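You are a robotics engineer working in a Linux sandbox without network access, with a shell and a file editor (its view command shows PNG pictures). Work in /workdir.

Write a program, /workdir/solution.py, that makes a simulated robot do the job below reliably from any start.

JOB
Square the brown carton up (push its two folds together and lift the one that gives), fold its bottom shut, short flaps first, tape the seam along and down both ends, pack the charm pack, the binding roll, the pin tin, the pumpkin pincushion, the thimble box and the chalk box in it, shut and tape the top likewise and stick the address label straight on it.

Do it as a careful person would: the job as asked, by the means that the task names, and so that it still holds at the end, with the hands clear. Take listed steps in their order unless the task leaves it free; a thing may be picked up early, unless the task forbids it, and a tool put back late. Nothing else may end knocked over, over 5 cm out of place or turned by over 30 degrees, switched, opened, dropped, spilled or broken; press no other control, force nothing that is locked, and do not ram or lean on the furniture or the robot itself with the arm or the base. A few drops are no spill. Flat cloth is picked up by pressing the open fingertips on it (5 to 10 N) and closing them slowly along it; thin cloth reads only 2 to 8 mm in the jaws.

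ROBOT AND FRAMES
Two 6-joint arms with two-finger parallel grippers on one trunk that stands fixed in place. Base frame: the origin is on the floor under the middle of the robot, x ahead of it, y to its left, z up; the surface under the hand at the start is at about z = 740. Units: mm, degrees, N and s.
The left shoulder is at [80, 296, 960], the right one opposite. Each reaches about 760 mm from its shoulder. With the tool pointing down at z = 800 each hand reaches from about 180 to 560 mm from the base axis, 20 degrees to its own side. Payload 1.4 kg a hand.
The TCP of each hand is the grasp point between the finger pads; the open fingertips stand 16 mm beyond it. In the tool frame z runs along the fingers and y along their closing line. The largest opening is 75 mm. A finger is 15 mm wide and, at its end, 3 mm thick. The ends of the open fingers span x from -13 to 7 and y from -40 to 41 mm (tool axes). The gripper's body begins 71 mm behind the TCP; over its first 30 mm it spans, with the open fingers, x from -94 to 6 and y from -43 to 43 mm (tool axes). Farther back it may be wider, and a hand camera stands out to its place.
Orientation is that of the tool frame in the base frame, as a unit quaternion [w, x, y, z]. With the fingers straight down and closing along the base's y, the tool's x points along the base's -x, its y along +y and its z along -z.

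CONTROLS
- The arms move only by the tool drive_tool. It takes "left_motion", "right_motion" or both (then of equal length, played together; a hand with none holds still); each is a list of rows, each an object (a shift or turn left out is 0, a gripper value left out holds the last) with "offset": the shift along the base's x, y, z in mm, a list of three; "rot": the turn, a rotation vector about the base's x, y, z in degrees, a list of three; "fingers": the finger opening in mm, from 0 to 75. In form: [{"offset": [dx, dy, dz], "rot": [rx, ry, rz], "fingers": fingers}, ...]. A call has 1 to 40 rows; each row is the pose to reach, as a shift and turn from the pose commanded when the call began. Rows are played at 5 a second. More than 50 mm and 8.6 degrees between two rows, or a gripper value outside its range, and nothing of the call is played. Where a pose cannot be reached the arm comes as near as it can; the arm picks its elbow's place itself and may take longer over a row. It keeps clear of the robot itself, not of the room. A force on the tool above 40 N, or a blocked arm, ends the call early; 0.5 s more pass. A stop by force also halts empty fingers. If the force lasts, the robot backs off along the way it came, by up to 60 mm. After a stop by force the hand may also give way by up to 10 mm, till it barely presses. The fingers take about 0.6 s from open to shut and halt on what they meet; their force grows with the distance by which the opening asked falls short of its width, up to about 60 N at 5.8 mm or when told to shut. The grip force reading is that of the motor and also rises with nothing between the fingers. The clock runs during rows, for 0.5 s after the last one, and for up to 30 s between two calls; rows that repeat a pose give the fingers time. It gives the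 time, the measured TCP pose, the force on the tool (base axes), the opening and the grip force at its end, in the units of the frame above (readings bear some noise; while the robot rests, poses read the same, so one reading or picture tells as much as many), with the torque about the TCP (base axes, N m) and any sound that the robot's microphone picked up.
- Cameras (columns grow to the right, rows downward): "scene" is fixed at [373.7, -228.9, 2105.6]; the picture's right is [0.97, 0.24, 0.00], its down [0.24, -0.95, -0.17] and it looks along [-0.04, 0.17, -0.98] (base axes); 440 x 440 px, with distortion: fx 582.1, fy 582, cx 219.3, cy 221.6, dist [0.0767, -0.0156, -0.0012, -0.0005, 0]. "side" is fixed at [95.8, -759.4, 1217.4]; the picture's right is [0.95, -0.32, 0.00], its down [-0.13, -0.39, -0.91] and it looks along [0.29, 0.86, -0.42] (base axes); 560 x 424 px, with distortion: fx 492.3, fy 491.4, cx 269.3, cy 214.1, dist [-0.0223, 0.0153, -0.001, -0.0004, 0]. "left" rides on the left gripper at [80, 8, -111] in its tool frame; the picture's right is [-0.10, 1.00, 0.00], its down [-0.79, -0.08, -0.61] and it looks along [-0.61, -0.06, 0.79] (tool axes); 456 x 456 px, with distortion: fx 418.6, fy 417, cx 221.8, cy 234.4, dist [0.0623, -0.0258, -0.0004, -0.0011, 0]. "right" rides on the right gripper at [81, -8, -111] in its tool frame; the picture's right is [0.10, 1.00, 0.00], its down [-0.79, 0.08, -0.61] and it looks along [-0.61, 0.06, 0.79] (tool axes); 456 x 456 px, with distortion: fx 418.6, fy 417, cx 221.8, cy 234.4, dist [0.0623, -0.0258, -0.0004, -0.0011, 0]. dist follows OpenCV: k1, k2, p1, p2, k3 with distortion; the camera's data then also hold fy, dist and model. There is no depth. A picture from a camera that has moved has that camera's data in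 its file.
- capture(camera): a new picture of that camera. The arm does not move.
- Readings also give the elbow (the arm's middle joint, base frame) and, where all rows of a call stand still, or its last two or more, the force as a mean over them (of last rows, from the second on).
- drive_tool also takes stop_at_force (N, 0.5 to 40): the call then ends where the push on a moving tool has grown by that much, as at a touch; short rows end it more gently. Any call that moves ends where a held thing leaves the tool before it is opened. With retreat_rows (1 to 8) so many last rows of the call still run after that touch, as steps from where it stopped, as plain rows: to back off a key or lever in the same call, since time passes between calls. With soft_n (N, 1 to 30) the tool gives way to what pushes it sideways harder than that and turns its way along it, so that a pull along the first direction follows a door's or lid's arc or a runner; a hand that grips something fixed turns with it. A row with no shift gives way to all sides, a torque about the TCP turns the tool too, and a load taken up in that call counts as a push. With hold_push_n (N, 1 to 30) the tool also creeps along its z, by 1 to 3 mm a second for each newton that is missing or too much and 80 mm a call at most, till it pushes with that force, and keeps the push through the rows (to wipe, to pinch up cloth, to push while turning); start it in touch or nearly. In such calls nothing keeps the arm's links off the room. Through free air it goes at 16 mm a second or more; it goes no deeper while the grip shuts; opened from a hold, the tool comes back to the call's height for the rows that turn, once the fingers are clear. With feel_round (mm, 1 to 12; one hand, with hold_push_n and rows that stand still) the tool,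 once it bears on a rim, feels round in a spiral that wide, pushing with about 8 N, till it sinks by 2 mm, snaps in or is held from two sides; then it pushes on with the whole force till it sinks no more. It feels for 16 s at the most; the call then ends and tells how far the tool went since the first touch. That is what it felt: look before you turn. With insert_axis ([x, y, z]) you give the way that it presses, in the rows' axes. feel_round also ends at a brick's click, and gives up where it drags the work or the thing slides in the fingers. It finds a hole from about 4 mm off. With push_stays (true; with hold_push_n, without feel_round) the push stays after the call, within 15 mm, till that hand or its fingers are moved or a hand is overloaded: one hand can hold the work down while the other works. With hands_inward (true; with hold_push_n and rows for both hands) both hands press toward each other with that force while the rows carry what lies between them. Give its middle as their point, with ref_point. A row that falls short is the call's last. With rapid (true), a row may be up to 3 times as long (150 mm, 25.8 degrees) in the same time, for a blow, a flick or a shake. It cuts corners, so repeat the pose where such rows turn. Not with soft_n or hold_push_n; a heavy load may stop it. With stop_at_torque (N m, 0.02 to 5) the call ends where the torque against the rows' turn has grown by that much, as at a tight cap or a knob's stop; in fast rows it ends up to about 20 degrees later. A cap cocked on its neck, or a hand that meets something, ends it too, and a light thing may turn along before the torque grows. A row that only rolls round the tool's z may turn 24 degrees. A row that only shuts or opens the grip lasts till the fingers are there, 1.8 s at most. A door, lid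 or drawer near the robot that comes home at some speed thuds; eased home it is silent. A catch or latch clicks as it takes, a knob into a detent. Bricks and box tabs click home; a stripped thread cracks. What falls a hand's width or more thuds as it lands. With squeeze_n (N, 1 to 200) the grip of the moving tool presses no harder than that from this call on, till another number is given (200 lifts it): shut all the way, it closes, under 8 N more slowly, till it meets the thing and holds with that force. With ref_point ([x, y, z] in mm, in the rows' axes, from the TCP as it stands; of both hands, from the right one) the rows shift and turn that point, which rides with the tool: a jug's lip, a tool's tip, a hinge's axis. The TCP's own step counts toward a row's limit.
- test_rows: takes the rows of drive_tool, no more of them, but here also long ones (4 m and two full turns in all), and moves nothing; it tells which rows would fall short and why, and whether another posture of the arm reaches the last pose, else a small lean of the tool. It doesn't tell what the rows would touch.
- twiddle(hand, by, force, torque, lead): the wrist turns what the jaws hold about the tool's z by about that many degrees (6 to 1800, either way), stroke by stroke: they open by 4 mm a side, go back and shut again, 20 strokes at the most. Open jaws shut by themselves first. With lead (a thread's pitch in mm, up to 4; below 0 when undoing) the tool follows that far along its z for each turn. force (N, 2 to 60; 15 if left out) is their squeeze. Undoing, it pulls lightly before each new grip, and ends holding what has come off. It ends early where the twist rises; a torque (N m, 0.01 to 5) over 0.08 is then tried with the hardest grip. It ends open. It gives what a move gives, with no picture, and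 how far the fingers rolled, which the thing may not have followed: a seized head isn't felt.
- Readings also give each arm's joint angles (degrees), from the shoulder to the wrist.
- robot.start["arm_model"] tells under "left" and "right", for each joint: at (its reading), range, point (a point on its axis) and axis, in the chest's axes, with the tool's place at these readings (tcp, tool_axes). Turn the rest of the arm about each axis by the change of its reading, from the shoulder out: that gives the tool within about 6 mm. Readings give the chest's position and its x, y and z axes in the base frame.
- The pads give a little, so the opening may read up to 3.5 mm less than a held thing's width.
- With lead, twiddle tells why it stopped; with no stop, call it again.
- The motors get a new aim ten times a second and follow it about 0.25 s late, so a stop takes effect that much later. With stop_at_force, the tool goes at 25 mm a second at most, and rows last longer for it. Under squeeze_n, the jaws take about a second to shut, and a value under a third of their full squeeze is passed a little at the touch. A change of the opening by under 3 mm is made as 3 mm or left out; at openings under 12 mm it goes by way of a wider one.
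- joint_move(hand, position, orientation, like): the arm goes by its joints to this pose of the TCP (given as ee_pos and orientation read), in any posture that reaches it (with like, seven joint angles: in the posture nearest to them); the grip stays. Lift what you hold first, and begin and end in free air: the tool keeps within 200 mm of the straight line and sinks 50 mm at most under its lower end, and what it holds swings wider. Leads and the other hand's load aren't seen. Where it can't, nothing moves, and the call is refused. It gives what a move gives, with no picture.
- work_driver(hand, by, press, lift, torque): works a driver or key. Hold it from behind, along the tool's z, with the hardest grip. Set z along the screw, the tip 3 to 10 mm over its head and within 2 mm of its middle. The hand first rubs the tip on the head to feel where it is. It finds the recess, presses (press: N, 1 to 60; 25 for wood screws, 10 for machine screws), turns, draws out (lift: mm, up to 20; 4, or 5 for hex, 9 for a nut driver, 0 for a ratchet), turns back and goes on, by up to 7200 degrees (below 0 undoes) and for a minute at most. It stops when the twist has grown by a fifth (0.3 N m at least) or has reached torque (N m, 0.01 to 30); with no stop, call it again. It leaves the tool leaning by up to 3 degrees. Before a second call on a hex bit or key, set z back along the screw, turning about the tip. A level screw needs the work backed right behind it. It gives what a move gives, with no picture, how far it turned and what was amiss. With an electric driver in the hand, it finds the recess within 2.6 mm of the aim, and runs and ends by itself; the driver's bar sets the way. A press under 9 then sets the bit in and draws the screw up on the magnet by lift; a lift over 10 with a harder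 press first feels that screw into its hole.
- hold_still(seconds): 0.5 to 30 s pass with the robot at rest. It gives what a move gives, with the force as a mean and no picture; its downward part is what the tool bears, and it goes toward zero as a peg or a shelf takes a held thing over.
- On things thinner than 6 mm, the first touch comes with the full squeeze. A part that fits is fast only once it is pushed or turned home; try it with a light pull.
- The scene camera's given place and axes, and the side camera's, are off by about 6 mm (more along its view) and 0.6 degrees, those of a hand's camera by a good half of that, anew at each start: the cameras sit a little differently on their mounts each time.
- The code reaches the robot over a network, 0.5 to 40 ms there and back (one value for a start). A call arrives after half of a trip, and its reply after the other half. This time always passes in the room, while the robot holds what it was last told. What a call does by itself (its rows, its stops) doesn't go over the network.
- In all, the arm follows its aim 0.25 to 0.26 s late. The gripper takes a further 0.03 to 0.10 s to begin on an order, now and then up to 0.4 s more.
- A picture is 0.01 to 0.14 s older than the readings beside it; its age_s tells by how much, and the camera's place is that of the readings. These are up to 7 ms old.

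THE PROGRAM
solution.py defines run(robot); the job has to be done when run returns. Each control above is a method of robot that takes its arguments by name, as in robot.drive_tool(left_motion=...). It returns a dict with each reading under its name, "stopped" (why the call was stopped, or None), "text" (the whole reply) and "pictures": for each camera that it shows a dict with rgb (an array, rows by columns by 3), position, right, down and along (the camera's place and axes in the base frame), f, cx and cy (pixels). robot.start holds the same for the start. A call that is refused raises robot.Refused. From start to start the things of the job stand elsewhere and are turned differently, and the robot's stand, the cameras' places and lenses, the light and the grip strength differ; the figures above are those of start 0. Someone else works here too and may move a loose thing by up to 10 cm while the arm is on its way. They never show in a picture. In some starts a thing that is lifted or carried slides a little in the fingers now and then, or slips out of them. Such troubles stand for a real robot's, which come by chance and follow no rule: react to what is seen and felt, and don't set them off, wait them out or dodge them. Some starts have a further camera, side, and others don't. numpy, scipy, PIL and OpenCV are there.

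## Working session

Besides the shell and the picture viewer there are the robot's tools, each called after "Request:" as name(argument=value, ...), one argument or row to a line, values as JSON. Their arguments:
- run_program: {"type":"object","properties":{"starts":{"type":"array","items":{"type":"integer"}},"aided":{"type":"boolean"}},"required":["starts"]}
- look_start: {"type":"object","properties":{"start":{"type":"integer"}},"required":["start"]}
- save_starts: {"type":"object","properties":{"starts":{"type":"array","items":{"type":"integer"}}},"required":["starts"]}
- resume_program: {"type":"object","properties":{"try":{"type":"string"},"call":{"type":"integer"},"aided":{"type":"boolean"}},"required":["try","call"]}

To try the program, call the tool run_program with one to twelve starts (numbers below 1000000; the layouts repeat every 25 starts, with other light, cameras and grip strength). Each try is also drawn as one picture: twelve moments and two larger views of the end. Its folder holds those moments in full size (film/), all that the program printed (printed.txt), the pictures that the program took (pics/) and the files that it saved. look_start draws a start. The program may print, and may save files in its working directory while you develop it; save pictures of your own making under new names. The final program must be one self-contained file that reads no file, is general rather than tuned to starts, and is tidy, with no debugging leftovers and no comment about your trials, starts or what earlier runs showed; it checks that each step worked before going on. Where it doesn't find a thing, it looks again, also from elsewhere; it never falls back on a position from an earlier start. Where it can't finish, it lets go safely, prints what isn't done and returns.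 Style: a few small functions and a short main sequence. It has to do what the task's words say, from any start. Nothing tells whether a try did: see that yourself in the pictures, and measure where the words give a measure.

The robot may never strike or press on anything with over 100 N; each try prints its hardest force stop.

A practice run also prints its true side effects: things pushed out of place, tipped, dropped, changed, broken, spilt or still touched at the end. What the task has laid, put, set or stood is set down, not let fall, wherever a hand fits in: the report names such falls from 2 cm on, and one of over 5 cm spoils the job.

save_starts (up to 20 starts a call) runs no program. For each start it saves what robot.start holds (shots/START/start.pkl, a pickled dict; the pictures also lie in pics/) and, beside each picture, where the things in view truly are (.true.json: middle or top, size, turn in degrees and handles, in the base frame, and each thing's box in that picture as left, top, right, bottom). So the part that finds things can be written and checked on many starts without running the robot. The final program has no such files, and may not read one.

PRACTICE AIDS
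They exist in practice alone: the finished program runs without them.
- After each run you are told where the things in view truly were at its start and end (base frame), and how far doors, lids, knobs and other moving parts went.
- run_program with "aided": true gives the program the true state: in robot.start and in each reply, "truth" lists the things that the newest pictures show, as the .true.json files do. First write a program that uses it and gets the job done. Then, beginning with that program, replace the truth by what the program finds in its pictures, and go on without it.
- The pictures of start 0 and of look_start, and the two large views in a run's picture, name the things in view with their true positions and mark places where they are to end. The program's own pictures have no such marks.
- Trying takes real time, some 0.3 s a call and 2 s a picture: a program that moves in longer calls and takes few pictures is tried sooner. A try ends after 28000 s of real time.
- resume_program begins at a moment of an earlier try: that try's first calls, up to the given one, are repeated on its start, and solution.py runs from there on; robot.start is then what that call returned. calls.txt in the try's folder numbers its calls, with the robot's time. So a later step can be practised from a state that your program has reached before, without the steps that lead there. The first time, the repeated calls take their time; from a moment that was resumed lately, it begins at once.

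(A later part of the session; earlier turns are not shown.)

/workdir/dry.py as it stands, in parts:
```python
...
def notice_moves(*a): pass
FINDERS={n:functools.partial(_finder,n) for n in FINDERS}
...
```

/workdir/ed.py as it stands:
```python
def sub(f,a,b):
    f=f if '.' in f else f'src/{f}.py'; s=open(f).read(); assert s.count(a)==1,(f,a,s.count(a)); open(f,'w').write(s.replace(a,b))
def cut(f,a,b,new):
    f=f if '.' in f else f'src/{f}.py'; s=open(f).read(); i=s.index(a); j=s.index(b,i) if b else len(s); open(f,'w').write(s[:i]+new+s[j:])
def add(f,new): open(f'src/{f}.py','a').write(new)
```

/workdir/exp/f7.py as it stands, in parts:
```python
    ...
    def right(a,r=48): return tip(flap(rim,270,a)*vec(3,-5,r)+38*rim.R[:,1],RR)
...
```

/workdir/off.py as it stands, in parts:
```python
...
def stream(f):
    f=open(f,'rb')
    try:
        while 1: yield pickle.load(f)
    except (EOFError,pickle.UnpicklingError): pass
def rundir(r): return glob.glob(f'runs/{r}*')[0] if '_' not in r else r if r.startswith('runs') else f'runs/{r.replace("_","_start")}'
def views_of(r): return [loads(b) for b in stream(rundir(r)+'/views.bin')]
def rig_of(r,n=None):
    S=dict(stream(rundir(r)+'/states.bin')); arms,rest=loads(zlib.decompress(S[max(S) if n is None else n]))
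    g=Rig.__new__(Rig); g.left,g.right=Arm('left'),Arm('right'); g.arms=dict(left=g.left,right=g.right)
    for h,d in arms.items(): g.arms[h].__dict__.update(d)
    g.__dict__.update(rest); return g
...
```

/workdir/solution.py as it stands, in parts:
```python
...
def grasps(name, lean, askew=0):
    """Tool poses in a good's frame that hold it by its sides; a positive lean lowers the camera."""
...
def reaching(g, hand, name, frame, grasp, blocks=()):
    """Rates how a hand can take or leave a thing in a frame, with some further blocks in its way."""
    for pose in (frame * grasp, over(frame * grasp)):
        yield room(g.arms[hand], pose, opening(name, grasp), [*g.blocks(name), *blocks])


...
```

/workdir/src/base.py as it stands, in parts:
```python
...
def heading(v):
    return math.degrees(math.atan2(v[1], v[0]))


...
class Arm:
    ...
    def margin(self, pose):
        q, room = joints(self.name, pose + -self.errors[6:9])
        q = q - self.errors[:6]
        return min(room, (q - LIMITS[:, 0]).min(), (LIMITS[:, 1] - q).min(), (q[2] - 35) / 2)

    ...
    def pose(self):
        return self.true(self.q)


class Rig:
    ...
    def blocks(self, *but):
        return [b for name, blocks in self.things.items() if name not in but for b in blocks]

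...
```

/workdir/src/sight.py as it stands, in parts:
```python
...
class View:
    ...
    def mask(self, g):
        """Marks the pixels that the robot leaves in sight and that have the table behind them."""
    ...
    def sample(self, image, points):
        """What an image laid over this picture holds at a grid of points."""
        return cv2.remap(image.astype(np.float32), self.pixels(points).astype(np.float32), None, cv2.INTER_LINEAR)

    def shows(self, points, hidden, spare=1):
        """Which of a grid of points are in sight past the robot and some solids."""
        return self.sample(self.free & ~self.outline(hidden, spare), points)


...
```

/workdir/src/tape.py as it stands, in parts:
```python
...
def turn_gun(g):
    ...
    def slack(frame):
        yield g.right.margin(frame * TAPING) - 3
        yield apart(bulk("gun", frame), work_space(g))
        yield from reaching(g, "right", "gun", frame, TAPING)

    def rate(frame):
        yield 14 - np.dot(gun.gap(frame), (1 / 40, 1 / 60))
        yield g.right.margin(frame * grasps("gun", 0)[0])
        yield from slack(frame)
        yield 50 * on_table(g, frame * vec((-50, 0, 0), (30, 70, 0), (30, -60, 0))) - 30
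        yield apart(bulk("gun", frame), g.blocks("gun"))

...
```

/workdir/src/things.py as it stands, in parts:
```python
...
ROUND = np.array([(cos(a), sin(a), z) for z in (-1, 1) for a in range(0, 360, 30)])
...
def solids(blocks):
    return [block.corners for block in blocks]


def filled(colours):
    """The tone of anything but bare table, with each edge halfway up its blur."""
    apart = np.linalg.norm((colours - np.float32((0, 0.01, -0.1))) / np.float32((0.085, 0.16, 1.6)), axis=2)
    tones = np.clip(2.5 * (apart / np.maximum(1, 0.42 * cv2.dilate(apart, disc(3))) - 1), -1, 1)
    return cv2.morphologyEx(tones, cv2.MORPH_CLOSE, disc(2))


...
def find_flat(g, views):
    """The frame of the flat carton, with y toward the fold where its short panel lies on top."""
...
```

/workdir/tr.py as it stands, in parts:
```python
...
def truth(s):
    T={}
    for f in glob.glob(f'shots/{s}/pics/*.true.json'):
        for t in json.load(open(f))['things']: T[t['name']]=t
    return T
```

```bash
cd /workdir && cat dry_extra.py; python3 dry.py 'steps(g,1,17,tries=False); PICS.append(draw(g,s))' 19 17 7 6 v 2>&1 | sed 's/stow[^;]*; //g' | cut -c1-1100
```

```text
_track=track
def track(g,*guesses,**k): return _track(g,guesses[0],**k)

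_play=Rig.play
def play(g,tracks,*a,**k):
    import inspect
    who='>'.join([f.function+(':%d'%(f.lineno-f.frame.f_code.co_firstlineno) if f.function not in('travel','layout','survey') else '') for f in inspect.stack(0) if f.function not in('play','move','grip','lead','steps','roll','bear_down')][:1])
    if who not in('travel','layout','survey'):
        n=len(next(iter(tracks.values()))); worst={}
        for i in sorted({*range(0,n,3),n-1}):
            P={h:(tracks[h][i] if h in tracks else (m.goal,m.push)) for h,m in g.arms.items()}
            C={h:forward(h,g.arms[h].command(*P[h]))[0] for h in SIDE}
            B={h:[x[:len(x)-len(g.arms[h].held)] for x in arm_balls(g.arms[h],C[h],g.arms[h].width)] for h in SIDE}
            for key,v in [('arms',between(*B.values()))]+[(h[0]+'J',g.arms[h].margin(P[h][0])) for h in tracks]+[(h[0]+'body',(distances(B[h][0][:56],BODY)-B[h][1][:56]).min()) for h in tracks]:
                worst[key]=min(worst.get(key,99),v)
        for key,v in worst.items():
            if v<2: log('TIGHT',who,key,float(v))
    return _play(g,tracks,*a,**k)
Rig.play=play
def standing(g,s,foot=0,flaps=(0,0,0,0),jog=0):
    g.homes=dict(g.frames); g.spot=work_spot(g); r=np.random.default_rng(s)
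    for n in in_way(g,work_space(g)): del g.things[n]
    c=Carton(g.spot,foot=foot,flaps=flaps); believe(g,c.but(rim=g.spot*upright((*r.uniform(-jog,jog,2),c.height),r.uniform(-jog,jog)/4)))
19 squaring [17 -110] 0 0 7; drag 1 15; drag 10 0; still [0 0 0] 100; TIGHT drag:24 rbody -2; TIGHT drag:26 rbody -2; squaring [0 0] 0 0 12; still [0 0 0] 100; rest [-160 -80] 40 9; shift gun r [214 -431] -6 there is no room to move the gun in steps>turn_gun>shift>pick>approach>plan
17 squaring [-32 -23] 31 -30 9; shift pumpk r [388 108] 12; squaring [-32 -23] 31 -30 9; drag 54 10; drag 0 15; still [0 0 0] 100; squaring [0 0] 0 -30 11; still [0 0 0] 100; rest [0 0] 32 14; shift gun r [418 -584] 12; stand r 40 0 -1 13; TIGHT hold_seam:12 lJ 1; TIGHT hold_seam:13 lJ 1; TIGHT lay_tape:3 lJ 1; TIGHT lay_tape:4 lJ 1; TIGHT lay_tape:7 lJ 1; TIGHT lay_tape:8 lJ 1; TIGHT lift_off:2 lJ 1; TIGHT lift_off:3 lJ 1; aside [-54 -63 -56] 10; flank [25 -87 -43] True -1; flank [7 64 -31] True 13; stand r 30 10 1 17; shift thimb l [340 -36] 12; shift chalk l [316 -12] 4 
7 squaring [17 -23] 13 -30 5; shift bindi r [292 -324] 2; shift charm r [556 108] -3; TIGHT pick:7 rbody 2; TIGHT pick:9 rbody 2; squaring [17 -23] 13 -30 5; drag 0 15; drag 2 15; still [0 0 0] 100; squaring [0 0] 0 -30 11; still [0 0 0] 100; rest [-140 -100] 16 10; shift gun r [240 -466] 12; stand r 50 0 -1 10; aside [-54 -63 -56] 14; flank [25 -87 -43] True 7; flank [68 67 -31] True 13; stand r 40 0 1 15; shift charm l [316 -12] 9; shift pin t l [244 36] 12; shift pumpk l [292 12] 12; shift thimb l [244 36] 12; shift chalk l [292 12] 12 
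6 squaring [0 0] 0 -30 10; shift thimb l [364 156] 12; shift pumpk r [364 228] -11; squaring [0 0] 0 -30 11; shift pumpk r [364 228] -11; still [0 0 0] 100; rest [-20 20] 56 13; shift gun r [532 -412] 12; stand r 30 -10 -1 19; TIGHT hold_seam:12 lJ 1; TIGHT hold_seam:13 lJ 1; TIGHT lay_tape:3 lJ 1; TIGHT lay_tape:4 lJ 1; TIGHT lay_tape:7 lJ 1; TIGHT lay_tape:8 lJ 1; TIGHT lift_off:2 lJ 1; TIGHT lift_off:3 lJ 1; aside [-54 -63 -56] 10; flank [25 -87 -43] True 7; flank [7 64 -31] True 13; stand r 30 10 1 17; shift charm r [364 -12] 12; shift bindi l [364 -12] 12; shift pin t l [364 -12] 12; shift pumpk r [364 -348] 8; shift thimb l [364 -12] 12; shift chalk l [364 -12] 12 
low: 
max s/calls/pics/cpu [1081  431   88   50]
```

View /workdir/v/a.png

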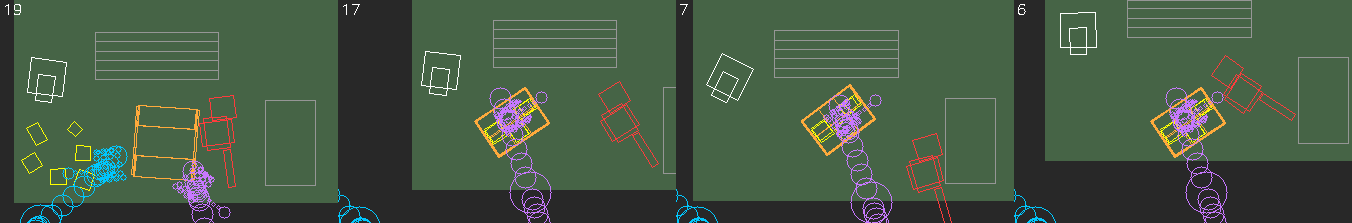

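```bash
cd /workdir && python3 dry.py 'steps(g,1,2,tries=False)
G=g.frames["gun"]; T=upright((214,-431,740),40); print(np.round(G.p),heading(G.R[:,0]),np.round(g.spot.p))
for lean in range(-20,61,10):
    gr=grasps("gun",lean)[0]; print(lean,np.round(list(reaching(g,"right","gun",G,gr))),np.round(list(reaching(g,"right","gun",T,gr))))
print(np.round(list(reaching(g,"right","gun",T,TAPING))),np.round(list(reaching(g,"right","gun",G,TAPING))),apart(bulk("gun",G),work_space(g)))' 19 | head -14
```

```text
low: 19: TIGHT drag:26 rbody -2 | 
max s/calls/pics/cpu [112  50  17   3]
```

```bash
cd /workdir && python3 -u dry.py 'steps(g,1,2,tries=False)
G=g.frames["gun"]; T=upright((214,-431,740),40); print(np.round(G.p),heading(G.R[:,0]),np.round(g.spot.p))
for lean in range(-20,61,20):
    gr=grasps("gun",lean)[0]; print(lean,np.round(list(reaching(g,"right","gun",G,gr))),np.round(list(reaching(g,"right","gun",T,gr))))
print(np.round(list(reaching(g,"right","gun",T,TAPING))),np.round(list(reaching(g,"right","gun",G,TAPING))),apart(bulk("gun",G),work_space(g)))' 19 | head -14
```

```text
[ 374. -351.  740.] 7.038034269820427 [ 452. -148.  740.]
-20 [42. 34.] [-12.  -9.]
0 [24. 44.] [-7. -2.]
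20 [ 6. 34.] [-8. -6.]
40 [-8. 10.] [-10.   5.]
60 [-19. -12.] [-10. -53.]
[ 9. 15.] [-82. -81.] -12.951318556378308
low: 19: TIGHT drag:26 rbody -2 | 
max s/calls/pics/cpu [112  50  17   3]
```

```bash
cd /workdir && python3 - <<'E'
from ed import *
sub('tape','''        yield g.right.margin(frame * grasps("gun", 0)[0])
        yield from slack(frame)
''','''        yield from slack(frame)
        yield from reaching(g, "right", "gun", frame, grasps("gun", 0)[0])
''')
E
python3 dry.py 'steps(g,1,4,tries=False)' 2>&1 | cut -c1-700; cat > /tmp/a.py <<'E'
exec(open('/workdir/off.py').read())
def log(*a): print(*a)
V=[v for v in views_of('093_106') if 574<=v.n<=583]; g=rig_of('093_106',583)
for v in V: v.mask(g)
FINDERS['charm pack'](g,V)
for r,lo,hi in (('093_108',60,66),('093_111',116,123)):
    V=[v for v in views_of(r) if lo<=v.n<=hi]; g=rig_of(r,lo); notice_moves(g,V); print(heading(find_flat(g,V).R[:,0]))
for r in ('093_104','093_106','093_109','093_122'):
    A=views_of(r); S=dict(stream(rundir(r)+'/states.bin')); print(r)
    for i,v in enumerate(A):
        if v.name=='scene' and v.n>60: notice_moves(rig_of(r,v.n-1),[w for w in A[i-2:i+1] if w.n>v.n-8])
E
python3 /tmp/a.py; ./mk
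```

```text
low: 6: shift pumpk r [364 228] -11 | 7: shift charm r [556 108] -3 | 15: TIGHT pick:7 lJ 1 | 19: TIGHT drag:26 rbody -2 | 22: TIGHT raise_fold:19 rJ -6 | 23: TIGHT raise_fold:19 rJ -1 | 
max s/calls/pics/cpu [283 127  33  48]
charm pack [340.  -38.   31.7] 0.64 0.40
carton [ 493.3 -181.6   11.1] 0.63 0.55
11.068177405037057
carton [ 370.6 -204.6   -6.1] 0.81 0.59
-6.057296025546993
093_104
093_106
093_109
093_122
```

```bash
cd /workdir && cat > /tmp/a.py <<'E'
exec(open('/workdir/off.py').read())
def log(*a): print(*a)
r='093_108'; A=views_of(r)
print([(v.n,v.truth['charm pack']['centre'][:2]) for v in A if 'charm pack' in v.truth and 30<v.n<100])
for i,v in enumerate(A):
    if v.name=='scene' and 60<v.n<130:
        g=rig_of(r,v.n-1); V=[w for w in A[i-2:i+1] if w.n>v.n-8]; name='charm pack'
        block, hidden = g.things[name][0], solids(g.blocks(name, "clutter")); points = block.pose * (0.5 * ROUND * block.half)[None]
        print(v.n,np.round(block.pose.p),[(round(w.shows(points,hidden).mean(),1),round(w.sample(filled(w.colours),points).mean(),1)) for w in V])
E
python3 /tmp/a.py | sed 's/np.float32//g'
```

```text
[(32, [390.0, 57.0]), (35, [390.0, 57.0]), (37, [390.0, 57.0]), (40, [390.0, 57.0]), (42, [390.0, 57.0]), (66, [387.0, 141.0]), (69, [387.0, 141.0]), (70, [387.0, 141.0]), (81, [387.0, 141.0]), (84, [387.0, 141.0]), (85, [387.0, 141.0])]
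70 [383.  58. 752.] [((0.0), (0.0)), ((0.0), (0.0)), ((0.6), (-1.0))]
85 [383.  58. 752.] [((0.0), (0.0)), ((1.0), (-1.0)), ((1.0), (-1.0))]
102 [383.  58. 752.] [((0.0), (1.0)), ((0.0), (1.0))]
121 [383.  58. 752.] [((0.0), (0.0)), ((0.0), (1.0)), ((0.0), (-0.6))]
125 [383.  58. 752.] [((0.0), (1.0)), ((0.0), (-0.6)), ((1.0), (-1.0))]
```

Request:
run_program(
  starts=[112,113,114,115,116,117,118,119,120,121,123,124],
  aided=true,
)

```text
start 112: the program ran to its end; ended at 878 s after 481 calls; force stops 0; side effects: none; picture: runs/094_start112/film.png
truly, at the start (base frame, mm): brown carton middle [398.0, -175.0, 742.0], turned -90.0 degrees; charm pack middle [399.0, 91.0, 752.0], turned 10.0 degrees; brown carton inside top [353.0, -175.0, 813.0], turned -90.0 degrees; binding roll middle [494.0, 10.0, 759.0], turned -89.0 degrees; pin tin middle [244.0, 88.0, 750.0], turned 7.0 degrees; pumpkin pincushion middle [575.0, -48.0, 756.0], turned -1.0 degrees; thimble box middle [325.0, 159.0, 756.0], turned -60.0 degrees; chalk box middle [497.0, 112.0, 750.0], turned -170.0 degrees; address label middle [581.0, 55.0, 815.0], turned -90.0 degrees; brown carton left bottom flap middle [316.0, -145.0, 748.0], turned to 0.0 degrees (shut 90.0, open 0.0); brown carton front bottom flap middle [312.0, -175.0, 742.0], turned to 0.0 degrees (shut 90.0, open 0.0); brown carton left wall middle [398.0, -145.0, 748.0], turned to 2.0 degrees (shut 90.0, open 0.0); brown carton back bottom flap middle [312.0, -315.0, 751.0], turned to 0.0 degrees (shut 90.0, open 0.0); brown carton back wall middle [398.0, -315.0, 751.0], turned to 178.0 degrees (shut 90.0, open 0.0); brown carton left top flap middle [480.0, -145.0, 748.0], turned to 0.0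 degrees (shut 90.0, open 0.0); brown carton front top flap middle [484.0, -175.0, 742.0], turned to 0.0 degrees (shut 90.0, open 0.0)
truly, at the end (base frame, mm): brown carton middle [398.0, -175.0, 742.0], turned -90.0 degrees; charm pack middle [399.0, 91.0, 752.0], turned 10.0 degrees; brown carton inside top [353.0, -175.0, 813.0], turned -90.0 degrees; binding roll middle [252.0, -40.0, 759.0], turned -56.0 degrees; pin tin middle [244.0, 88.0, 750.0], turned 7.0 degrees; pumpkin pincushion middle [280.0, -473.0, 756.0], turned -180.0 degrees; thimble box middle [325.0, 159.0, 756.0], turned -60.0 degrees; chalk box middle [497.0, 112.0, 750.0], turned -170.0 degrees; address label middle [581.0, 55.0, 815.0], turned -90.0 degrees; brown carton right bottom flap middle [315.0, -345.0, 744.0], turned to -0.0 degrees (shut 90.0, open 0.0); brown carton back bottom flap middle [312.0, -315.0, 751.0], turned to 0.0 degrees (shut 90.0, open 0.0); red tape gun middle [432.0, -513.0, 769.0], turned 10.0 degrees; brown carton right wall middle [398.0, -345.0, 744.0], turned to 2.0 degrees (shut 90.0, open 0.0); brown carton back wall middle [398.0, -315.0, 751.0], turned to 178.0 degrees (shut 90.0, open 0.0); swift arm middle [418.0, -693.0, 748.0], turned 0.0 degrees; brown carton right top flap middle [480.0, -345.0, 744.0], turned to -0.0 degrees (shut 90.0, open 0.0)
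truly, parts that move: brown carton left bottom flap turns from 90 (shut) to 0 (open) degrees: 0 at the start, 0 to 0 on the way, 0 at the end; brown carton front bottom flap turns from 90 (shut) to 0 (open) degrees: 0 at the start, 0 to 0 on the way, 0 at the end; brown carton left wall turns from 90 (shut) to 0 (open) degrees: 2 at the start, 2 to 2 on the way, 2 at the end; brown carton back bottom flap turns from 90 (shut) to 0 (open) degrees: 0 at the start, 0 to 0 on the way, 0 at the end; brown carton back wall turns from 90 (shut) to 0 (open) degrees: 178 at the start, 178 to 178 on the way, 178 at the end; brown carton left top flap turns from 90 (shut) to 0 (open) degrees: 0 at the start, 0 to 0 on the way, 0 at the end; brown carton front top flap turns from 90 (shut) to 0 (open) degrees: 0 at the start, 0 to 0 on the way, 0 at the end; brown carton right bottom flap turns from 90 (shut) to 0 (open) degrees: -0 at the start, -0 to -0 on the way, -0 at the end
Trouble: the carton does not open
Trouble: the carton does not open
Not done: square the carton up; fold the bottom shut; tape the bottom; turn the carton over; pack the charm pack; pack the binding roll; pack the pin tin; pack the pumpkin pincushion; pack the thimble box; pack the chalk box; fold the top shut; tape the top; stick the label on

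start 113: the program ran to its end; ended at 596 s after 333 calls; force stops 0; side effects: none; picture: runs/094_start113/film.png
truly, at the start (base frame, mm): brown carton middle [373.0, -27.0, 742.0], turned -72.0 degrees; charm pack middle [331.0, 185.0, 752.0], turned -80.0 degrees; brown carton inside top [331.0, -41.0, 813.0], turned -72.0 degrees; binding roll middle [342.0, 300.0, 759.0], turned -116.0 degrees; pin tin middle [418.0, 162.0, 750.0], turned 145.0 degrees; pumpkin pincushion middle [673.0, 317.0, 756.0], turned -80.0 degrees; thimble box middle [528.0, 108.0, 756.0], turned -7.0 degrees; chalk box middle [534.0, 273.0, 750.0], turned -150.0 degrees; address label middle [631.0, 205.0, 815.0], turned -90.0 degrees; brown carton left bottom flap middle [286.0, -24.0, 748.0], turned to 0.0 degrees (shut 90.0, open 0.0); brown carton front bottom flap middle [291.0, -54.0, 742.0], turned to 0.0 degrees (shut 90.0, open 0.0); brown carton back bottom flap middle [334.0, -187.0, 751.0], turned to 0.0 degrees (shut 90.0, open 0.0); brown carton left wall middle [364.0, 2.0, 748.0], turned to 2.0 degrees (shut 90.0, open 0.0); brown carton right bottom flap middle [347.0, -214.0, 744.0], turned to -0.0 degrees (shut 90.0, open 0.0); brown carton back wall middle [416.0, -160.0, 751.0], turned to 178.0 degrees (shut 90.0, open 0.0); brown carton left top flap middle [442.0, 27.0, 748.0], turned to 0.0 degrees (shut 90.0, open 0.0)
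truly, at the end (base frame, mm): brown carton middle [376.0, -214.0, 861.0], turned -56.0 degrees; charm pack middle [331.0, 185.0, 752.0], turned -80.0 degrees; brown carton inside top [435.0, -174.0, 906.0], turned -56.0 degrees; binding roll middle [342.0, 300.0, 759.0], turned -116.0 degrees; pin tin middle [418.0, 162.0, 750.0], turned 145.0 degrees; pumpkin pincushion middle [673.0, 317.0, 756.0], turned -80.0 degrees; thimble box middle [442.0, 253.0, 756.0], turned 1.0 degrees; chalk box middle [534.0, 273.0, 750.0], turned -150.0 degrees; address label middle [631.0, 205.0, 815.0], turned -90.0 degrees; brown carton front bottom flap middle [375.0, -215.0, 948.0], turned to -1.0 degrees (shut 90.0, open 0.0); swift arm middle [468.0, -543.0, 748.0], turned 0.0 degrees; brown carton right bottom flap middle [494.0, -261.0, 944.0], turned to -0.0 degrees (shut 90.0, open 0.0); red tape gun middle [471.0, -378.0, 769.0], turned 20.0 degrees; swift arm middle [468.0, -605.0, 748.0], turned 0.0 degrees; brown carton right wall middle [494.0, -261.0, 861.0], turned to 87.4 degrees (shut 90.0, open 0.0); brown carton front top flap middle [376.0, -214.0, 775.0], turned to 1.4 degrees (shut 90.0, open 0.0)
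truly, parts that move: brown carton left bottom flap turns from 90 (shut) to 0 (open) degrees: 0 at the start, -0.6 to 105.7 on the way, 61.6 at the end; brown carton front bottom flap turns from 90 (shut) to 0 (open) degrees: 0 at the start, -1.8 to 0.1 on the way, -1 at the end; brown carton back bottom flap turns from 90 (shut) to 0 (open) degrees: 0 at the start, -0.9 to 0.8 on the way, 0.8 at the end; brown carton left wall turns from 90 (shut) to 0 (open) degrees: 2 at the start, 2 to 102.9 on the way, 87.4 at the end; brown carton right bottom flap turns from 90 (shut) to 0 (open) degrees: -0 at the start, -0 to -0 on the way, -0 at the end; brown carton back wall turns from 90 (shut) to 0 (open) degrees: 178 at the start, 45 to 178 on the way, 92.6 at the end; brown carton left top flap turns from 90 (shut) to 0 (open) degrees: 0 at the start, 0 to 1.3 on the way, 1.3 at the end; brown carton right wall turns from 90 (shut) to 0 (open) degrees: 2 at the start, 2 to 135 on the way, 87.4 at the end
Trouble: something is in a hand's way
Trouble: the flap is not in the fingers
Not done: fold the bottom shut; tape the bottom; turn the carton over; pack the charm pack; pack the binding roll; pack the pin tin; pack the pumpkin pincushion; pack the thimble box; pack the chalk box; fold the top shut; tape the top; stick the label on

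start 114: the program ran to its end; ended at 1233 s after 587 calls; force stops 0; side effects: none; picture: runs/094_start114/film.png
truly, at the start (base frame, mm): brown carton middle [330.0, -141.0, 742.0], turned -72.0 degrees; charm pack middle [303.0, 19.0, 752.0], turned -86.0 degrees; brown carton inside top [288.0, -154.0, 813.0], turned -72.0 degrees; binding roll middle [305.0, 120.0, 759.0], turned 17.0 degrees; pin tin middle [422.0, 15.0, 750.0], turned 6.0 degrees; pumpkin pincushion middle [430.0, 195.0, 756.0], turned 174.0 degrees; thimble box middle [551.0, 173.0, 756.0], turned -132.0 degrees; chalk box middle [397.0, 101.0, 750.0], turned -145.0 degrees; address label middle [502.0, 63.0, 815.0], turned -84.0 degrees; brown carton left bottom flap middle [242.0, -137.0, 748.0], turned to 0.0 degrees (shut 90.0, open 0.0); brown carton left wall middle [321.0, -112.0, 748.0], turned to 2.0 degrees (shut 90.0, open 0.0); brown carton front bottom flap middle [248.0, -167.0, 742.0], turned to 0.0 degrees (shut 90.0, open 0.0); brown carton back bottom flap middle [290.0, -300.0, 751.0], turned to 0.0 degrees (shut 90.0, open 0.0); brown carton back wall middle [372.0, -274.0, 751.0], turned to 178.0 degrees (shut 90.0, open 0.0); brown carton left top flap middle [399.0, -87.0, 748.0], turned to 0.0 degrees (shut 90.0, open 0.0); brown carton front top flap middle [412.0, -114.0, 742.0], turned to 0.0 degrees (shut 90.0, open 0.0)
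truly, at the end (base frame, mm): brown carton middle [494.0, -152.0, 792.0], turned -56.0 degrees; charm pack middle [392.0, 107.0, 752.0], turned -78.0 degrees; brown carton inside top [434.0, -192.0, 748.0], turned -56.0 degrees; binding roll middle [581.0, -56.0, 759.0], turned -103.0 degrees; pin tin middle [360.0, -390.0, 750.0], turned -83.0 degrees; pumpkin pincushion middle [430.0, 195.0, 756.0], turned 174.0 degrees; thimble box middle [551.0, 173.0, 756.0], turned -132.0 degrees; chalk box middle [270.0, 207.0, 750.0], turned -120.0 degrees; address label middle [502.0, 63.0, 815.0], turned -84.0 degrees; brown carton back top flap middle [375.0, -232.0, 879.0], turned to 1.1 degrees (shut 90.0, open 0.0); red tape gun middle [433.0, -473.0, 769.0], turned 12.0 degrees; swift arm middle [418.0, -643.0, 748.0], turned 0.0 degrees; brown carton back wall middle [374.0, -232.0, 792.0], turned to 90.2 degrees (shut 90.0, open 0.0); brown carton right top flap middle [490.0, -277.0, 875.0], turned to -0.0 degrees (shut 90.0, open 0.0); swift arm middle [418.0, -705.0, 748.0], turned 0.0 degrees; brown carton right wall middle [490.0, -277.0, 792.0], turned to 89.8 degrees (shut 90.0, open 0.0)
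truly, parts that move: brown carton left bottom flap turns from 90 (shut) to 0 (open) degrees: 0 at the start, 0 to 139.9 on the way, 89.9 at the end; brown carton left wall turns from 90 (shut) to 0 (open) degrees: 2 at the start, 2 to 103.8 on the way, 89.8 at the end; brown carton front bottom flap turns from 90 (shut) to 0 (open) degrees: 0 at the start, -5.4 to 90.4 on the way, 90.2 at the end; brown carton back bottom flap turns from 90 (shut) to 0 (open) degrees: 0 at the start, -0.2 to 90.3 on the way, 90.3 at the end; brown carton back wall turns from 90 (shut) to 0 (open) degrees: 178 at the start, 45 to 178 on the way, 90.2 at the end; brown carton left top flap turns from 90 (shut) to 0 (open) degrees: 0 at the start, -0.2 to 0.6 on the way, -0.2 at the end; brown carton front top flap turns from 90 (shut) to 0 (open) degrees: 0 at the start, -0.8 to 3.6 on the way, 0.2 at the end; brown carton right bottom flap turns from 90 (shut) to 0 (open) degrees: -0 at the start, -0.2 to 133.6 on the way, 89.9 at the end
Trouble: an arm was stopped
Trouble: an arm was stopped
Not done: pack the charm pack; pack the binding roll; pack the pin tin; pack the pumpkin pincushion; pack the thimble box; pack the chalk box; fold the top shut; tape the top; stick the label on

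start 115: the program ran to its end; ended at 943 s after 446 calls; force stops 0; side effects: none; picture: runs/094_start115/film.png
truly, at the start (base frame, mm): brown carton middle [438.0, -274.0, 742.0], turned -90.0 degrees; charm pack middle [508.0, 63.0, 752.0], turned -141.0 degrees; brown carton inside top [394.0, -274.0, 813.0], turned -90.0 degrees; binding roll middle [283.0, 97.0, 759.0], turned 121.0 degrees; pin tin middle [386.0, 101.0, 750.0], turned 156.0 degrees; pumpkin pincushion middle [488.0, -57.0, 756.0], turned 151.0 degrees; thimble box middle [653.0, 87.0, 756.0], turned -171.0 degrees; chalk box middle [599.0, -201.0, 750.0], turned 46.0 degrees; address label middle [623.0, -19.0, 815.0], turned -87.0 degrees; brown carton left bottom flap middle [356.0, -243.0, 748.0], turned to 0.0 degrees (shut 90.0, open 0.0); brown carton front bottom flap middle [352.0, -273.0, 742.0], turned to 0.0 degrees (shut 90.0, open 0.0); brown carton back bottom flap middle [351.0, -413.0, 751.0], turned to 0.0 degrees (shut 90.0, open 0.0); brown carton left wall middle [439.0, -244.0, 748.0], turned to 2.0 degrees (shut 90.0, open 0.0); brown carton right bottom flap middle [355.0, -444.0, 744.0], turned to -0.0 degrees (shut 90.0, open 0.0); brown carton back wall middle [437.0, -414.0, 751.0], turned to 178.0 degrees (shut 90.0, open 0.0); brown carton right wall middle [437.0, -444.0, 744.0], turned to 2.0 degrees (shut 90.0, open 0.0)
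truly, at the end (base frame, mm): brown carton middle [424.0, -234.0, 861.0], turned -52.0 degrees; charm pack middle [508.0, 63.0, 752.0], turned -141.0 degrees; brown carton inside top [481.0, -190.0, 906.0], turned -52.0 degrees; binding roll middle [283.0, 97.0, 759.0], turned 121.0 degrees; pin tin middle [386.0, 101.0, 750.0], turned 156.0 degrees; pumpkin pincushion middle [322.0, 16.0, 756.0], turned 150.0 degrees; thimble box middle [653.0, 87.0, 756.0], turned -171.0 degrees; chalk box middle [414.0, 20.0, 750.0], turned 102.0 degrees; address label middle [623.0, -19.0, 815.0], turned -87.0 degrees; red tape gun middle [469.0, -588.0, 769.0], turned 14.0 degrees; brown carton front bottom flap middle [452.0, -212.0, 912.0], turned to 90.2 degrees (shut 90.0, open 0.0); brown carton front top flap middle [424.0, -234.0, 775.0], turned to -0.2 degrees (shut 90.0, open 0.0); brown carton right bottom flap middle [521.0, -242.0, 908.0], turned to 89.9 degrees (shut 90.0, open 0.0); brown carton right wall middle [543.0, -270.0, 861.0], turned to 89.8 degrees (shut 90.0, open 0.0); brown carton left bottom flap middle [440.0, -137.0, 908.0], turned to 89.9 degrees (shut 90.0, open 0.0); brown carton back bottom flap middle [509.0, -168.0, 912.0], turned to 90.3 degrees (shut 90.0, open 0.0)
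truly, parts that move: brown carton left bottom flap turns from 90 (shut) to 0 (open) degrees: 0 at the start, -0.7 to 129.6 on the way, 89.9 at the end; brown carton front bottom flap turns from 90 (shut) to 0 (open) degrees: 0 at the start, -1 to 90.4 on the way, 90.2 at the end; brown carton back bottom flap turns from 90 (shut) to 0 (open) degrees: 0 at the start, -1.6 to 90.3 on the way, 90.3 at the end; brown carton left wall turns from 90 (shut) to 0 (open) degrees: 2 at the start, 2 to 102.3 on the way, 89.8 at the end; brown carton right bottom flap turns from 90 (shut) to 0 (open) degrees: -0 at the start, -0 to 127.6 on the way, 89.9 at the end; brown carton back wall turns from 90 (shut) to 0 (open) degrees: 178 at the start, 45 to 178 on the way, 90.2 at the end; brown carton right wall turns from 90 (shut) to 0 (open) degrees: 2 at the start, 2 to 135 on the way, 89.8 at the end; brown carton left top flap turns from 90 (shut) to 0 (open) degrees: 0 at the start, 0 to 9.7 on the way, 1.4 at the end
Trouble: the carton has not rolled over
Trouble: the carton has not rolled over
Not done: turn the carton over; pack the charm pack; pack the binding roll; pack the pin tin; pack the pumpkin pincushion; pack the thimble box; pack the chalk box; fold the top shut; tape the top; stick the label on

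start 116: the program ran to its end; ended at 1036 s after 508 calls; force stops 0; side effects: none; picture: runs/094_start116/film.png
truly, at the start (base frame, mm): brown carton middle [459.0, -154.0, 742.0], turned -90.0 degrees; charm pack middle [385.0, 7.0, 752.0], turned 138.0 degrees; brown carton inside top [414.0, -154.0, 813.0], turned -90.0 degrees; binding roll middle [390.0, 116.0, 759.0], turned 2.0 degrees; pin tin middle [573.0, 122.0, 750.0], turned -143.0 degrees; pumpkin pincushion middle [492.0, 37.0, 756.0], turned -163.0 degrees; thimble box middle [660.0, -177.0, 756.0], turned 9.0 degrees; chalk box middle [614.0, -9.0, 750.0], turned 38.0 degrees; address label middle [736.0, -13.0, 815.0], turned -92.0 degrees; brown carton back bottom flap middle [372.0, -294.0, 751.0], turned to 0.0 degrees (shut 90.0, open 0.0); brown carton front bottom flap middle [373.0, -154.0, 742.0], turned to 0.0 degrees (shut 90.0, open 0.0); brown carton left bottom flap middle [377.0, -124.0, 748.0], turned to 0.0 degrees (shut 90.0, open 0.0); brown carton back wall middle [459.0, -294.0, 751.0], turned to 178.0 degrees (shut 90.0, open 0.0); brown carton left wall middle [459.0, -124.0, 748.0], turned to 2.0 degrees (shut 90.0, open 0.0); brown carton back top flap middle [545.0, -294.0, 751.0], turned to 0.0 degrees (shut 90.0, open 0.0); brown carton front top flap middle [545.0, -154.0, 742.0], turned to 0.0 degrees (shut 90.0, open 0.0)
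truly, at the end (base frame, mm): brown carton middle [428.0, -198.0, 861.0], turned -66.0 degrees; charm pack middle [337.0, 86.0, 752.0], turned 89.0 degrees; brown carton inside top [494.0, -169.0, 906.0], turned -66.0 degrees; binding roll middle [390.0, 116.0, 759.0], turned 2.0 degrees; pin tin middle [573.0, 122.0, 750.0], turned -143.0 degrees; pumpkin pincushion middle [492.0, 37.0, 756.0], turned -163.0 degrees; thimble box middle [462.0, 113.0, 756.0], turned 0.0 degrees; chalk box middle [614.0, -9.0, 750.0], turned 38.0 degrees; address label middle [736.0, -13.0, 815.0], turned -92.0 degrees; brown carton front bottom flap middle [461.0, -184.0, 912.0], turned to 90.2 degrees (shut 90.0, open 0.0); brown carton right bottom flap middle [520.0, -230.0, 908.0], turned to 89.9 degrees (shut 90.0, open 0.0); brown carton right wall middle [535.0, -263.0, 861.0], turned to 89.9 degrees (shut 90.0, open 0.0); red tape gun middle [520.0, -598.0, 769.0], turned 9.0 degrees; brown carton front top flap middle [428.0, -198.0, 775.0], turned to -0.2 degrees (shut 90.0, open 0.0); brown carton back bottom flap middle [527.0, -155.0, 912.0], turned to 90.2 degrees (shut 90.0, open 0.0); brown carton left bottom flap middle [467.0, -109.0, 908.0], turned to 89.9 degrees (shut 90.0, open 0.0)
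truly, parts that move: brown carton back bottom flap turns from 90 (shut) to 0 (open) degrees: 0 at the start, -2.1 to 90.3 on the way, 90.2 at the end; brown carton front bottom flap turns from 90 (shut) to 0 (open) degrees: 0 at the start, -0.6 to 90.4 on the way, 90.2 at the end; brown carton left bottom flap turns from 90 (shut) to 0 (open) degrees: 0 at the start, -0.6 to 137.2 on the way, 89.9 at the end; brown carton back wall turns from 90 (shut) to 0 (open) degrees: 178 at the start, 45 to 178 on the way, 90.1 at the end; brown carton left wall turns from 90 (shut) to 0 (open) degrees: 2 at the start, 2 to 103.9 on the way, 89.9 at the end; brown carton back top flap turns from 90 (shut) to 0 (open) degrees: 0 at the start, 0 to 1.6 on the way, 1.6 at the end; brown carton front top flap turns from 90 (shut) to 0 (open) degrees: 0 at the start, -0.2 to 2.6 on the way, -0.2 at the end; brown carton left top flap turns from 90 (shut) to 0 (open) degrees: 0 at the start, 0 to 4.5 on the way, 1.4 at the end
Trouble: the carton has not rolled over
Trouble: the carton has not rolled over
Not done: turn the carton over; pack the charm pack; pack the binding roll; pack the pin tin; pack the pumpkin pincushion; pack the thimble box; pack the chalk box; fold the top shut; tape the top; stick the label on

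start 117: the program ran to its end; ended at 1043 s after 535 calls; force stops 0; side effects: none; picture: runs/094_start117/film.png
truly, at the start (base frame, mm): brown carton middle [386.0, -224.0, 742.0], turned -63.0 degrees; charm pack middle [282.0, 85.0, 752.0], turned 153.0 degrees; brown carton inside top [346.0, -244.0, 813.0], turned -63.0 degrees; binding roll middle [403.0, 28.0, 759.0], turned -127.0 degrees; pin tin middle [341.0, -64.0, 750.0], turned 173.0 degrees; pumpkin pincushion middle [585.0, -154.0, 756.0], turned 53.0 degrees; thimble box middle [479.0, 102.0, 756.0], turned 88.0 degrees; chalk box middle [486.0, 4.0, 750.0], turned -109.0 degrees; address label middle [583.0, 55.0, 815.0], turned -97.0 degrees; brown carton left bottom flap middle [299.0, -235.0, 748.0], turned to 0.0 degrees (shut 90.0, open 0.0); brown carton left wall middle [373.0, -198.0, 748.0], turned to 2.0 degrees (shut 90.0, open 0.0); brown carton front bottom flap middle [309.0, -263.0, 742.0], turned to 0.0 degrees (shut 90.0, open 0.0); brown carton left top flap middle [446.0, -161.0, 748.0], turned to 0.0 degrees (shut 90.0, open 0.0); brown carton front top flap middle [463.0, -186.0, 742.0], turned to 0.0 degrees (shut 90.0, open 0.0); brown carton back bottom flap middle [372.0, -388.0, 751.0], turned to 0.0 degrees (shut 90.0, open 0.0); brown carton back wall middle [449.0, -349.0, 751.0], turned to 178.0 degrees (shut 90.0, open 0.0)
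truly, at the end (base frame, mm): brown carton middle [396.0, -236.0, 861.0], turned -59.0 degrees; charm pack middle [282.0, 85.0, 752.0], turned 153.0 degrees; brown carton inside top [457.0, -198.0, 906.0], turned -59.0 degrees; binding roll middle [396.0, 38.0, 759.0], turned -129.0 degrees; pin tin middle [341.0, -64.0, 750.0], turned 173.0 degrees; pumpkin pincushion middle [268.0, 12.0, 756.0], turned 82.0 degrees; thimble box middle [479.0, 102.0, 756.0], turned 88.0 degrees; chalk box middle [390.0, 112.0, 750.0], turned 171.0 degrees; address label middle [583.0, 55.0, 815.0], turned -97.0 degrees; red tape gun middle [429.0, -597.0, 769.0], turned 2.0 degrees; brown carton front bottom flap middle [426.0, -217.0, 912.0], turned to 90.2 degrees (shut 90.0, open 0.0); brown carton right bottom flap middle [492.0, -255.0, 908.0], turned to 89.9 degrees (shut 90.0, open 0.0); brown carton front top flap middle [397.0, -235.0, 775.0], turned to 1.5 degrees (shut 90.0, open 0.0); brown carton right wall middle [511.0, -285.0, 861.0], turned to 89.9 degrees (shut 90.0, open 0.0); brown carton left bottom flap middle [423.0, -142.0, 908.0], turned to 89.9 degrees (shut 90.0, open 0.0); brown carton right top flap middle [510.0, -284.0, 779.0], turned to 1.5 degrees (shut 90.0, open 0.0)
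truly, parts that move: brown carton left bottom flap turns from 90 (shut) to 0 (open) degrees: 0 at the start, -0.3 to 131.8 on the way, 89.9 at the end; brown carton left wall turns from 90 (shut) to 0 (open) degrees: 2 at the start, 2 to 102.2 on the way, 89.9 at the end; brown carton front bottom flap turns from 90 (shut) to 0 (open) degrees: 0 at the start, -1.8 to 90.4 on the way, 90.2 at the end; brown carton left top flap turns from 90 (shut) to 0 (open) degrees: 0 at the start, 0 to 1.7 on the way, 1.4 at the end; brown carton front top flap turns from 90 (shut) to 0 (open) degrees: 0 at the start, 0 to 3.2 on the way, 1.5 at the end; brown carton back bottom flap turns from 90 (shut) to 0 (open) degrees: 0 at the start, -0.5 to 90.3 on the way, 90.3 at the end; brown carton back wall turns from 90 (shut) to 0 (open) degrees: 178 at the start, 45 to 178 on the way, 90.1 at the end; brown carton right bottom flap turns from 90 (shut) to 0 (open) degrees: -0 at the start, -0 to 133.6 on the way, 89.9 at the end
Trouble: the carton has not rolled over
Trouble: the carton has not rolled over
Not done: turn the carton over; pack the charm pack; pack the binding roll; pack the pin tin; pack the pumpkin pincushion; pack the thimble box; pack the chalk box; fold the top shut; tape the top; stick the label on

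start 118: the program ran to its end; ended at 1154 s after 551 calls; force stops 0; side effects: none; picture: runs/094_start118/film.png
truly, at the start (base frame, mm): brown carton middle [317.0, -196.0, 742.0], turned -86.0 degrees; charm pack middle [260.0, -40.0, 752.0], turned -27.0 degrees; brown carton inside top [272.0, -199.0, 813.0], turned -86.0 degrees; binding roll middle [306.0, 85.0, 759.0], turned 108.0 degrees; pin tin middle [343.0, -21.0, 750.0], turned -87.0 degrees; pumpkin pincushion middle [374.0, 173.0, 756.0], turned 48.0 degrees; thimble box middle [416.0, -17.0, 756.0], turned -31.0 degrees; chalk box middle [537.0, -34.0, 750.0], turned 61.0 degrees; address label middle [592.0, 107.0, 815.0], turned -105.0 degrees; brown carton back wall middle [326.0, -336.0, 751.0], turned to 178.0 degrees (shut 90.0, open 0.0); brown carton back bottom flap middle [240.0, -342.0, 751.0], turned to 0.0 degrees (shut 90.0, open 0.0); brown carton left wall middle [315.0, -166.0, 748.0], turned to 2.0 degrees (shut 90.0, open 0.0); brown carton front bottom flap middle [231.0, -202.0, 742.0], turned to 0.0 degrees (shut 90.0, open 0.0); brown carton left bottom flap middle [233.0, -172.0, 748.0], turned to 0.0 degrees (shut 90.0, open 0.0); brown carton right wall middle [328.0, -366.0, 744.0], turned to 2.0 degrees (shut 90.0, open 0.0); brown carton right bottom flap middle [245.0, -371.0, 744.0], turned to -0.0 degrees (shut 90.0, open 0.0)
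truly, at the end (base frame, mm): brown carton middle [460.0, -231.0, 861.0], turned -42.0 degrees; charm pack middle [382.0, 85.0, 752.0], turned -59.0 degrees; brown carton inside top [508.0, -177.0, 906.0], turned -42.0 degrees; binding roll middle [306.0, 85.0, 759.0], turned 108.0 degrees; pin tin middle [264.0, 16.0, 750.0], turned -90.0 degrees; pumpkin pincushion middle [374.0, 173.0, 756.0], turned 48.0 degrees; thimble box middle [288.0, 159.0, 756.0], turned -90.0 degrees; chalk box middle [452.0, 132.0, 750.0], turned 31.0 degrees; address label middle [592.0, 107.0, 815.0], turned -105.0 degrees; red tape gun middle [441.0, -540.0, 769.0], turned 14.0 degrees; swift arm middle [418.0, -693.0, 748.0], turned 0.0 degrees; brown carton front bottom flap middle [484.0, -204.0, 912.0], turned to 90.2 degrees (shut 90.0, open 0.0); brown carton front top flap middle [460.0, -231.0, 775.0], turned to 0.0 degrees (shut 90.0, open 0.0); swift arm middle [418.0, -755.0, 748.0], turned 0.0 degrees; brown carton right bottom flap middle [558.0, -221.0, 908.0], turned to 89.9 degrees (shut 90.0, open 0.0); brown carton left bottom flap middle [459.0, -133.0, 908.0], turned to 89.9 degrees (shut 90.0, open 0.0)
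truly, parts that move: brown carton back wall turns from 90 (shut) to 0 (open) degrees: 178 at the start, 45 to 178 on the way, 90.2 at the end; brown carton back bottom flap turns from 90 (shut) to 0 (open) degrees: 0 at the start, -5.4 to 90.3 on the way, 90.3 at the end; brown carton left wall turns from 90 (shut) to 0 (open) degrees: 2 at the start, 2 to 104.4 on the way, 89.8 at the end; brown carton front bottom flap turns from 90 (shut) to 0 (open) degrees: 0 at the start, -1.4 to 90.4 on the way, 90.2 at the end; brown carton left bottom flap turns from 90 (shut) to 0 (open) degrees: 0 at the start, -0.4 to 135.9 on the way, 89.9 at the end; brown carton right wall turns from 90 (shut) to 0 (open) degrees: 2 at the start, 2 to 135 on the way, 89.8 at the end; brown carton right bottom flap turns from 90 (shut) to 0 (open) degrees: -0 at the start, -0.1 to 135.1 on the way, 89.9 at the end; brown carton right top flap turns from 90 (shut) to 0 (open) degrees: -0 at the start, -0 to -0 on the way, -0 at the end
Trouble: an arm was stopped
Trouble: the carton has not rolled over
Trouble: the carton has not rolled over
Not done: turn the carton over; pack the charm pack; pack the binding roll; pack the pin tin; pack the pumpkin pincushion; pack the thimble box; pack the chalk box; fold the top shut; tape the top; stick the label on

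start 119: the program ran to its end; ended at 1052 s after 500 calls; force stops 0; side effects: none; picture: runs/094_start119/film.png
truly, at the start (base frame, mm): brown carton middle [357.0, -50.0, 742.0], turned -94.0 degrees; charm pack middle [248.0, 114.0, 752.0], turned 161.0 degrees; brown carton inside top [312.0, -47.0, 813.0], turned -94.0 degrees; binding roll middle [259.0, 202.0, 759.0], turned 93.0 degrees; pin tin middle [339.0, 117.0, 750.0], turned -2.0 degrees; pumpkin pincushion middle [305.0, 291.0, 756.0], turned 30.0 degrees; thimble box middle [420.0, 145.0, 756.0], turned -44.0 degrees; chalk box middle [404.0, 274.0, 750.0], turned -149.0 degrees; address label middle [560.0, 246.0, 815.0], turned -97.0 degrees; brown carton left bottom flap middle [276.0, -15.0, 748.0], turned to 0.0 degrees (shut 90.0, open 0.0); brown carton front bottom flap middle [271.0, -45.0, 742.0], turned to 0.0 degrees (shut 90.0, open 0.0); brown carton left wall middle [359.0, -20.0, 748.0], turned to 2.0 degrees (shut 90.0, open 0.0); brown carton back bottom flap middle [262.0, -184.0, 751.0], turned to 0.0 degrees (shut 90.0, open 0.0); brown carton back wall middle [348.0, -190.0, 751.0], turned to 178.0 degrees (shut 90.0, open 0.0); brown carton left top flap middle [441.0, -25.0, 748.0], turned to 0.0 degrees (shut 90.0, open 0.0); brown carton front top flap middle [443.0, -55.0, 742.0], turned to 0.0 degrees (shut 90.0, open 0.0)
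truly, at the end (base frame, mm): brown carton middle [404.0, -187.0, 861.0], turned -55.0 degrees; charm pack middle [545.0, 134.0, 752.0], turned -30.0 degrees; brown carton inside top [463.0, -145.0, 906.0], turned -55.0 degrees; binding roll middle [259.0, 202.0, 759.0], turned 93.0 degrees; pin tin middle [443.0, 234.0, 750.0], turned -2.0 degrees; pumpkin pincushion middle [305.0, 291.0, 756.0], turned 30.0 degrees; thimble box middle [420.0, 145.0, 756.0], turned -44.0 degrees; chalk box middle [404.0, 274.0, 750.0], turned -149.0 degrees; address label middle [560.0, 246.0, 815.0], turned -97.0 degrees; swift arm middle [368.0, -543.0, 748.0], turned 0.0 degrees; swift arm middle [368.0, -605.0, 748.0], turned 0.0 degrees; red tape gun middle [383.0, -363.0, 769.0], turned 7.0 degrees; upper swift foot middle [368.0, -670.0, 750.0], turned 0.0 degrees; brown carton front bottom flap middle [433.0, -166.0, 912.0], turned to 90.2 degrees (shut 90.0, open 0.0); brown carton right bottom flap middle [501.0, -199.0, 908.0], turned to 89.9 degrees (shut 90.0, open 0.0); brown carton front top flap middle [404.0, -187.0, 775.0], turned to -0.2 degrees (shut 90.0, open 0.0)
truly, parts that move: brown carton left bottom flap turns from 90 (shut) to 0 (open) degrees: 0 at the start, -0.1 to 131.7 on the way, 89.9 at the end; brown carton front bottom flap turns from 90 (shut) to 0 (open) degrees: 0 at the start, -2.3 to 90.4 on the way, 90.2 at the end; brown carton left wall turns from 90 (shut) to 0 (open) degrees: 2 at the start, 2 to 103.4 on the way, 89.7 at the end; brown carton back bottom flap turns from 90 (shut) to 0 (open) degrees: 0 at the start, -1.3 to 90.3 on the way, 90.1 at the end; brown carton back wall turns from 90 (shut) to 0 (open) degrees: 178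 at the start, 45 to 178 on the way, 90.3 at the end; brown carton left top flap turns from 90 (shut) to 0 (open) degrees: 0 at the start, 0 to 2.6 on the way, 1.3 at the end; brown carton front top flap turns from 90 (shut) to 0 (open) degrees: 0 at the start, -0.3 to 3.8 on the way, -0.2 at the end; brown carton back top flap turns from 90 (shut) to 0 (open) degrees: 0 at the start, 0 to 1.7 on the way, 1.7 at the end
Trouble: the carton has not rolled over
Trouble: the carton has not rolled over
Not done: turn the carton over; pack the charm pack; pack the binding roll; pack the pin tin; pack the pumpkin pincushion; pack the thimble box; pack the chalk box; fold the top shut; tape the top; stick the label on

start 120: the program ran to its end; ended at 398 s after 212 calls; force stops 0; side effects: none; picture: runs/094_start120/film.png
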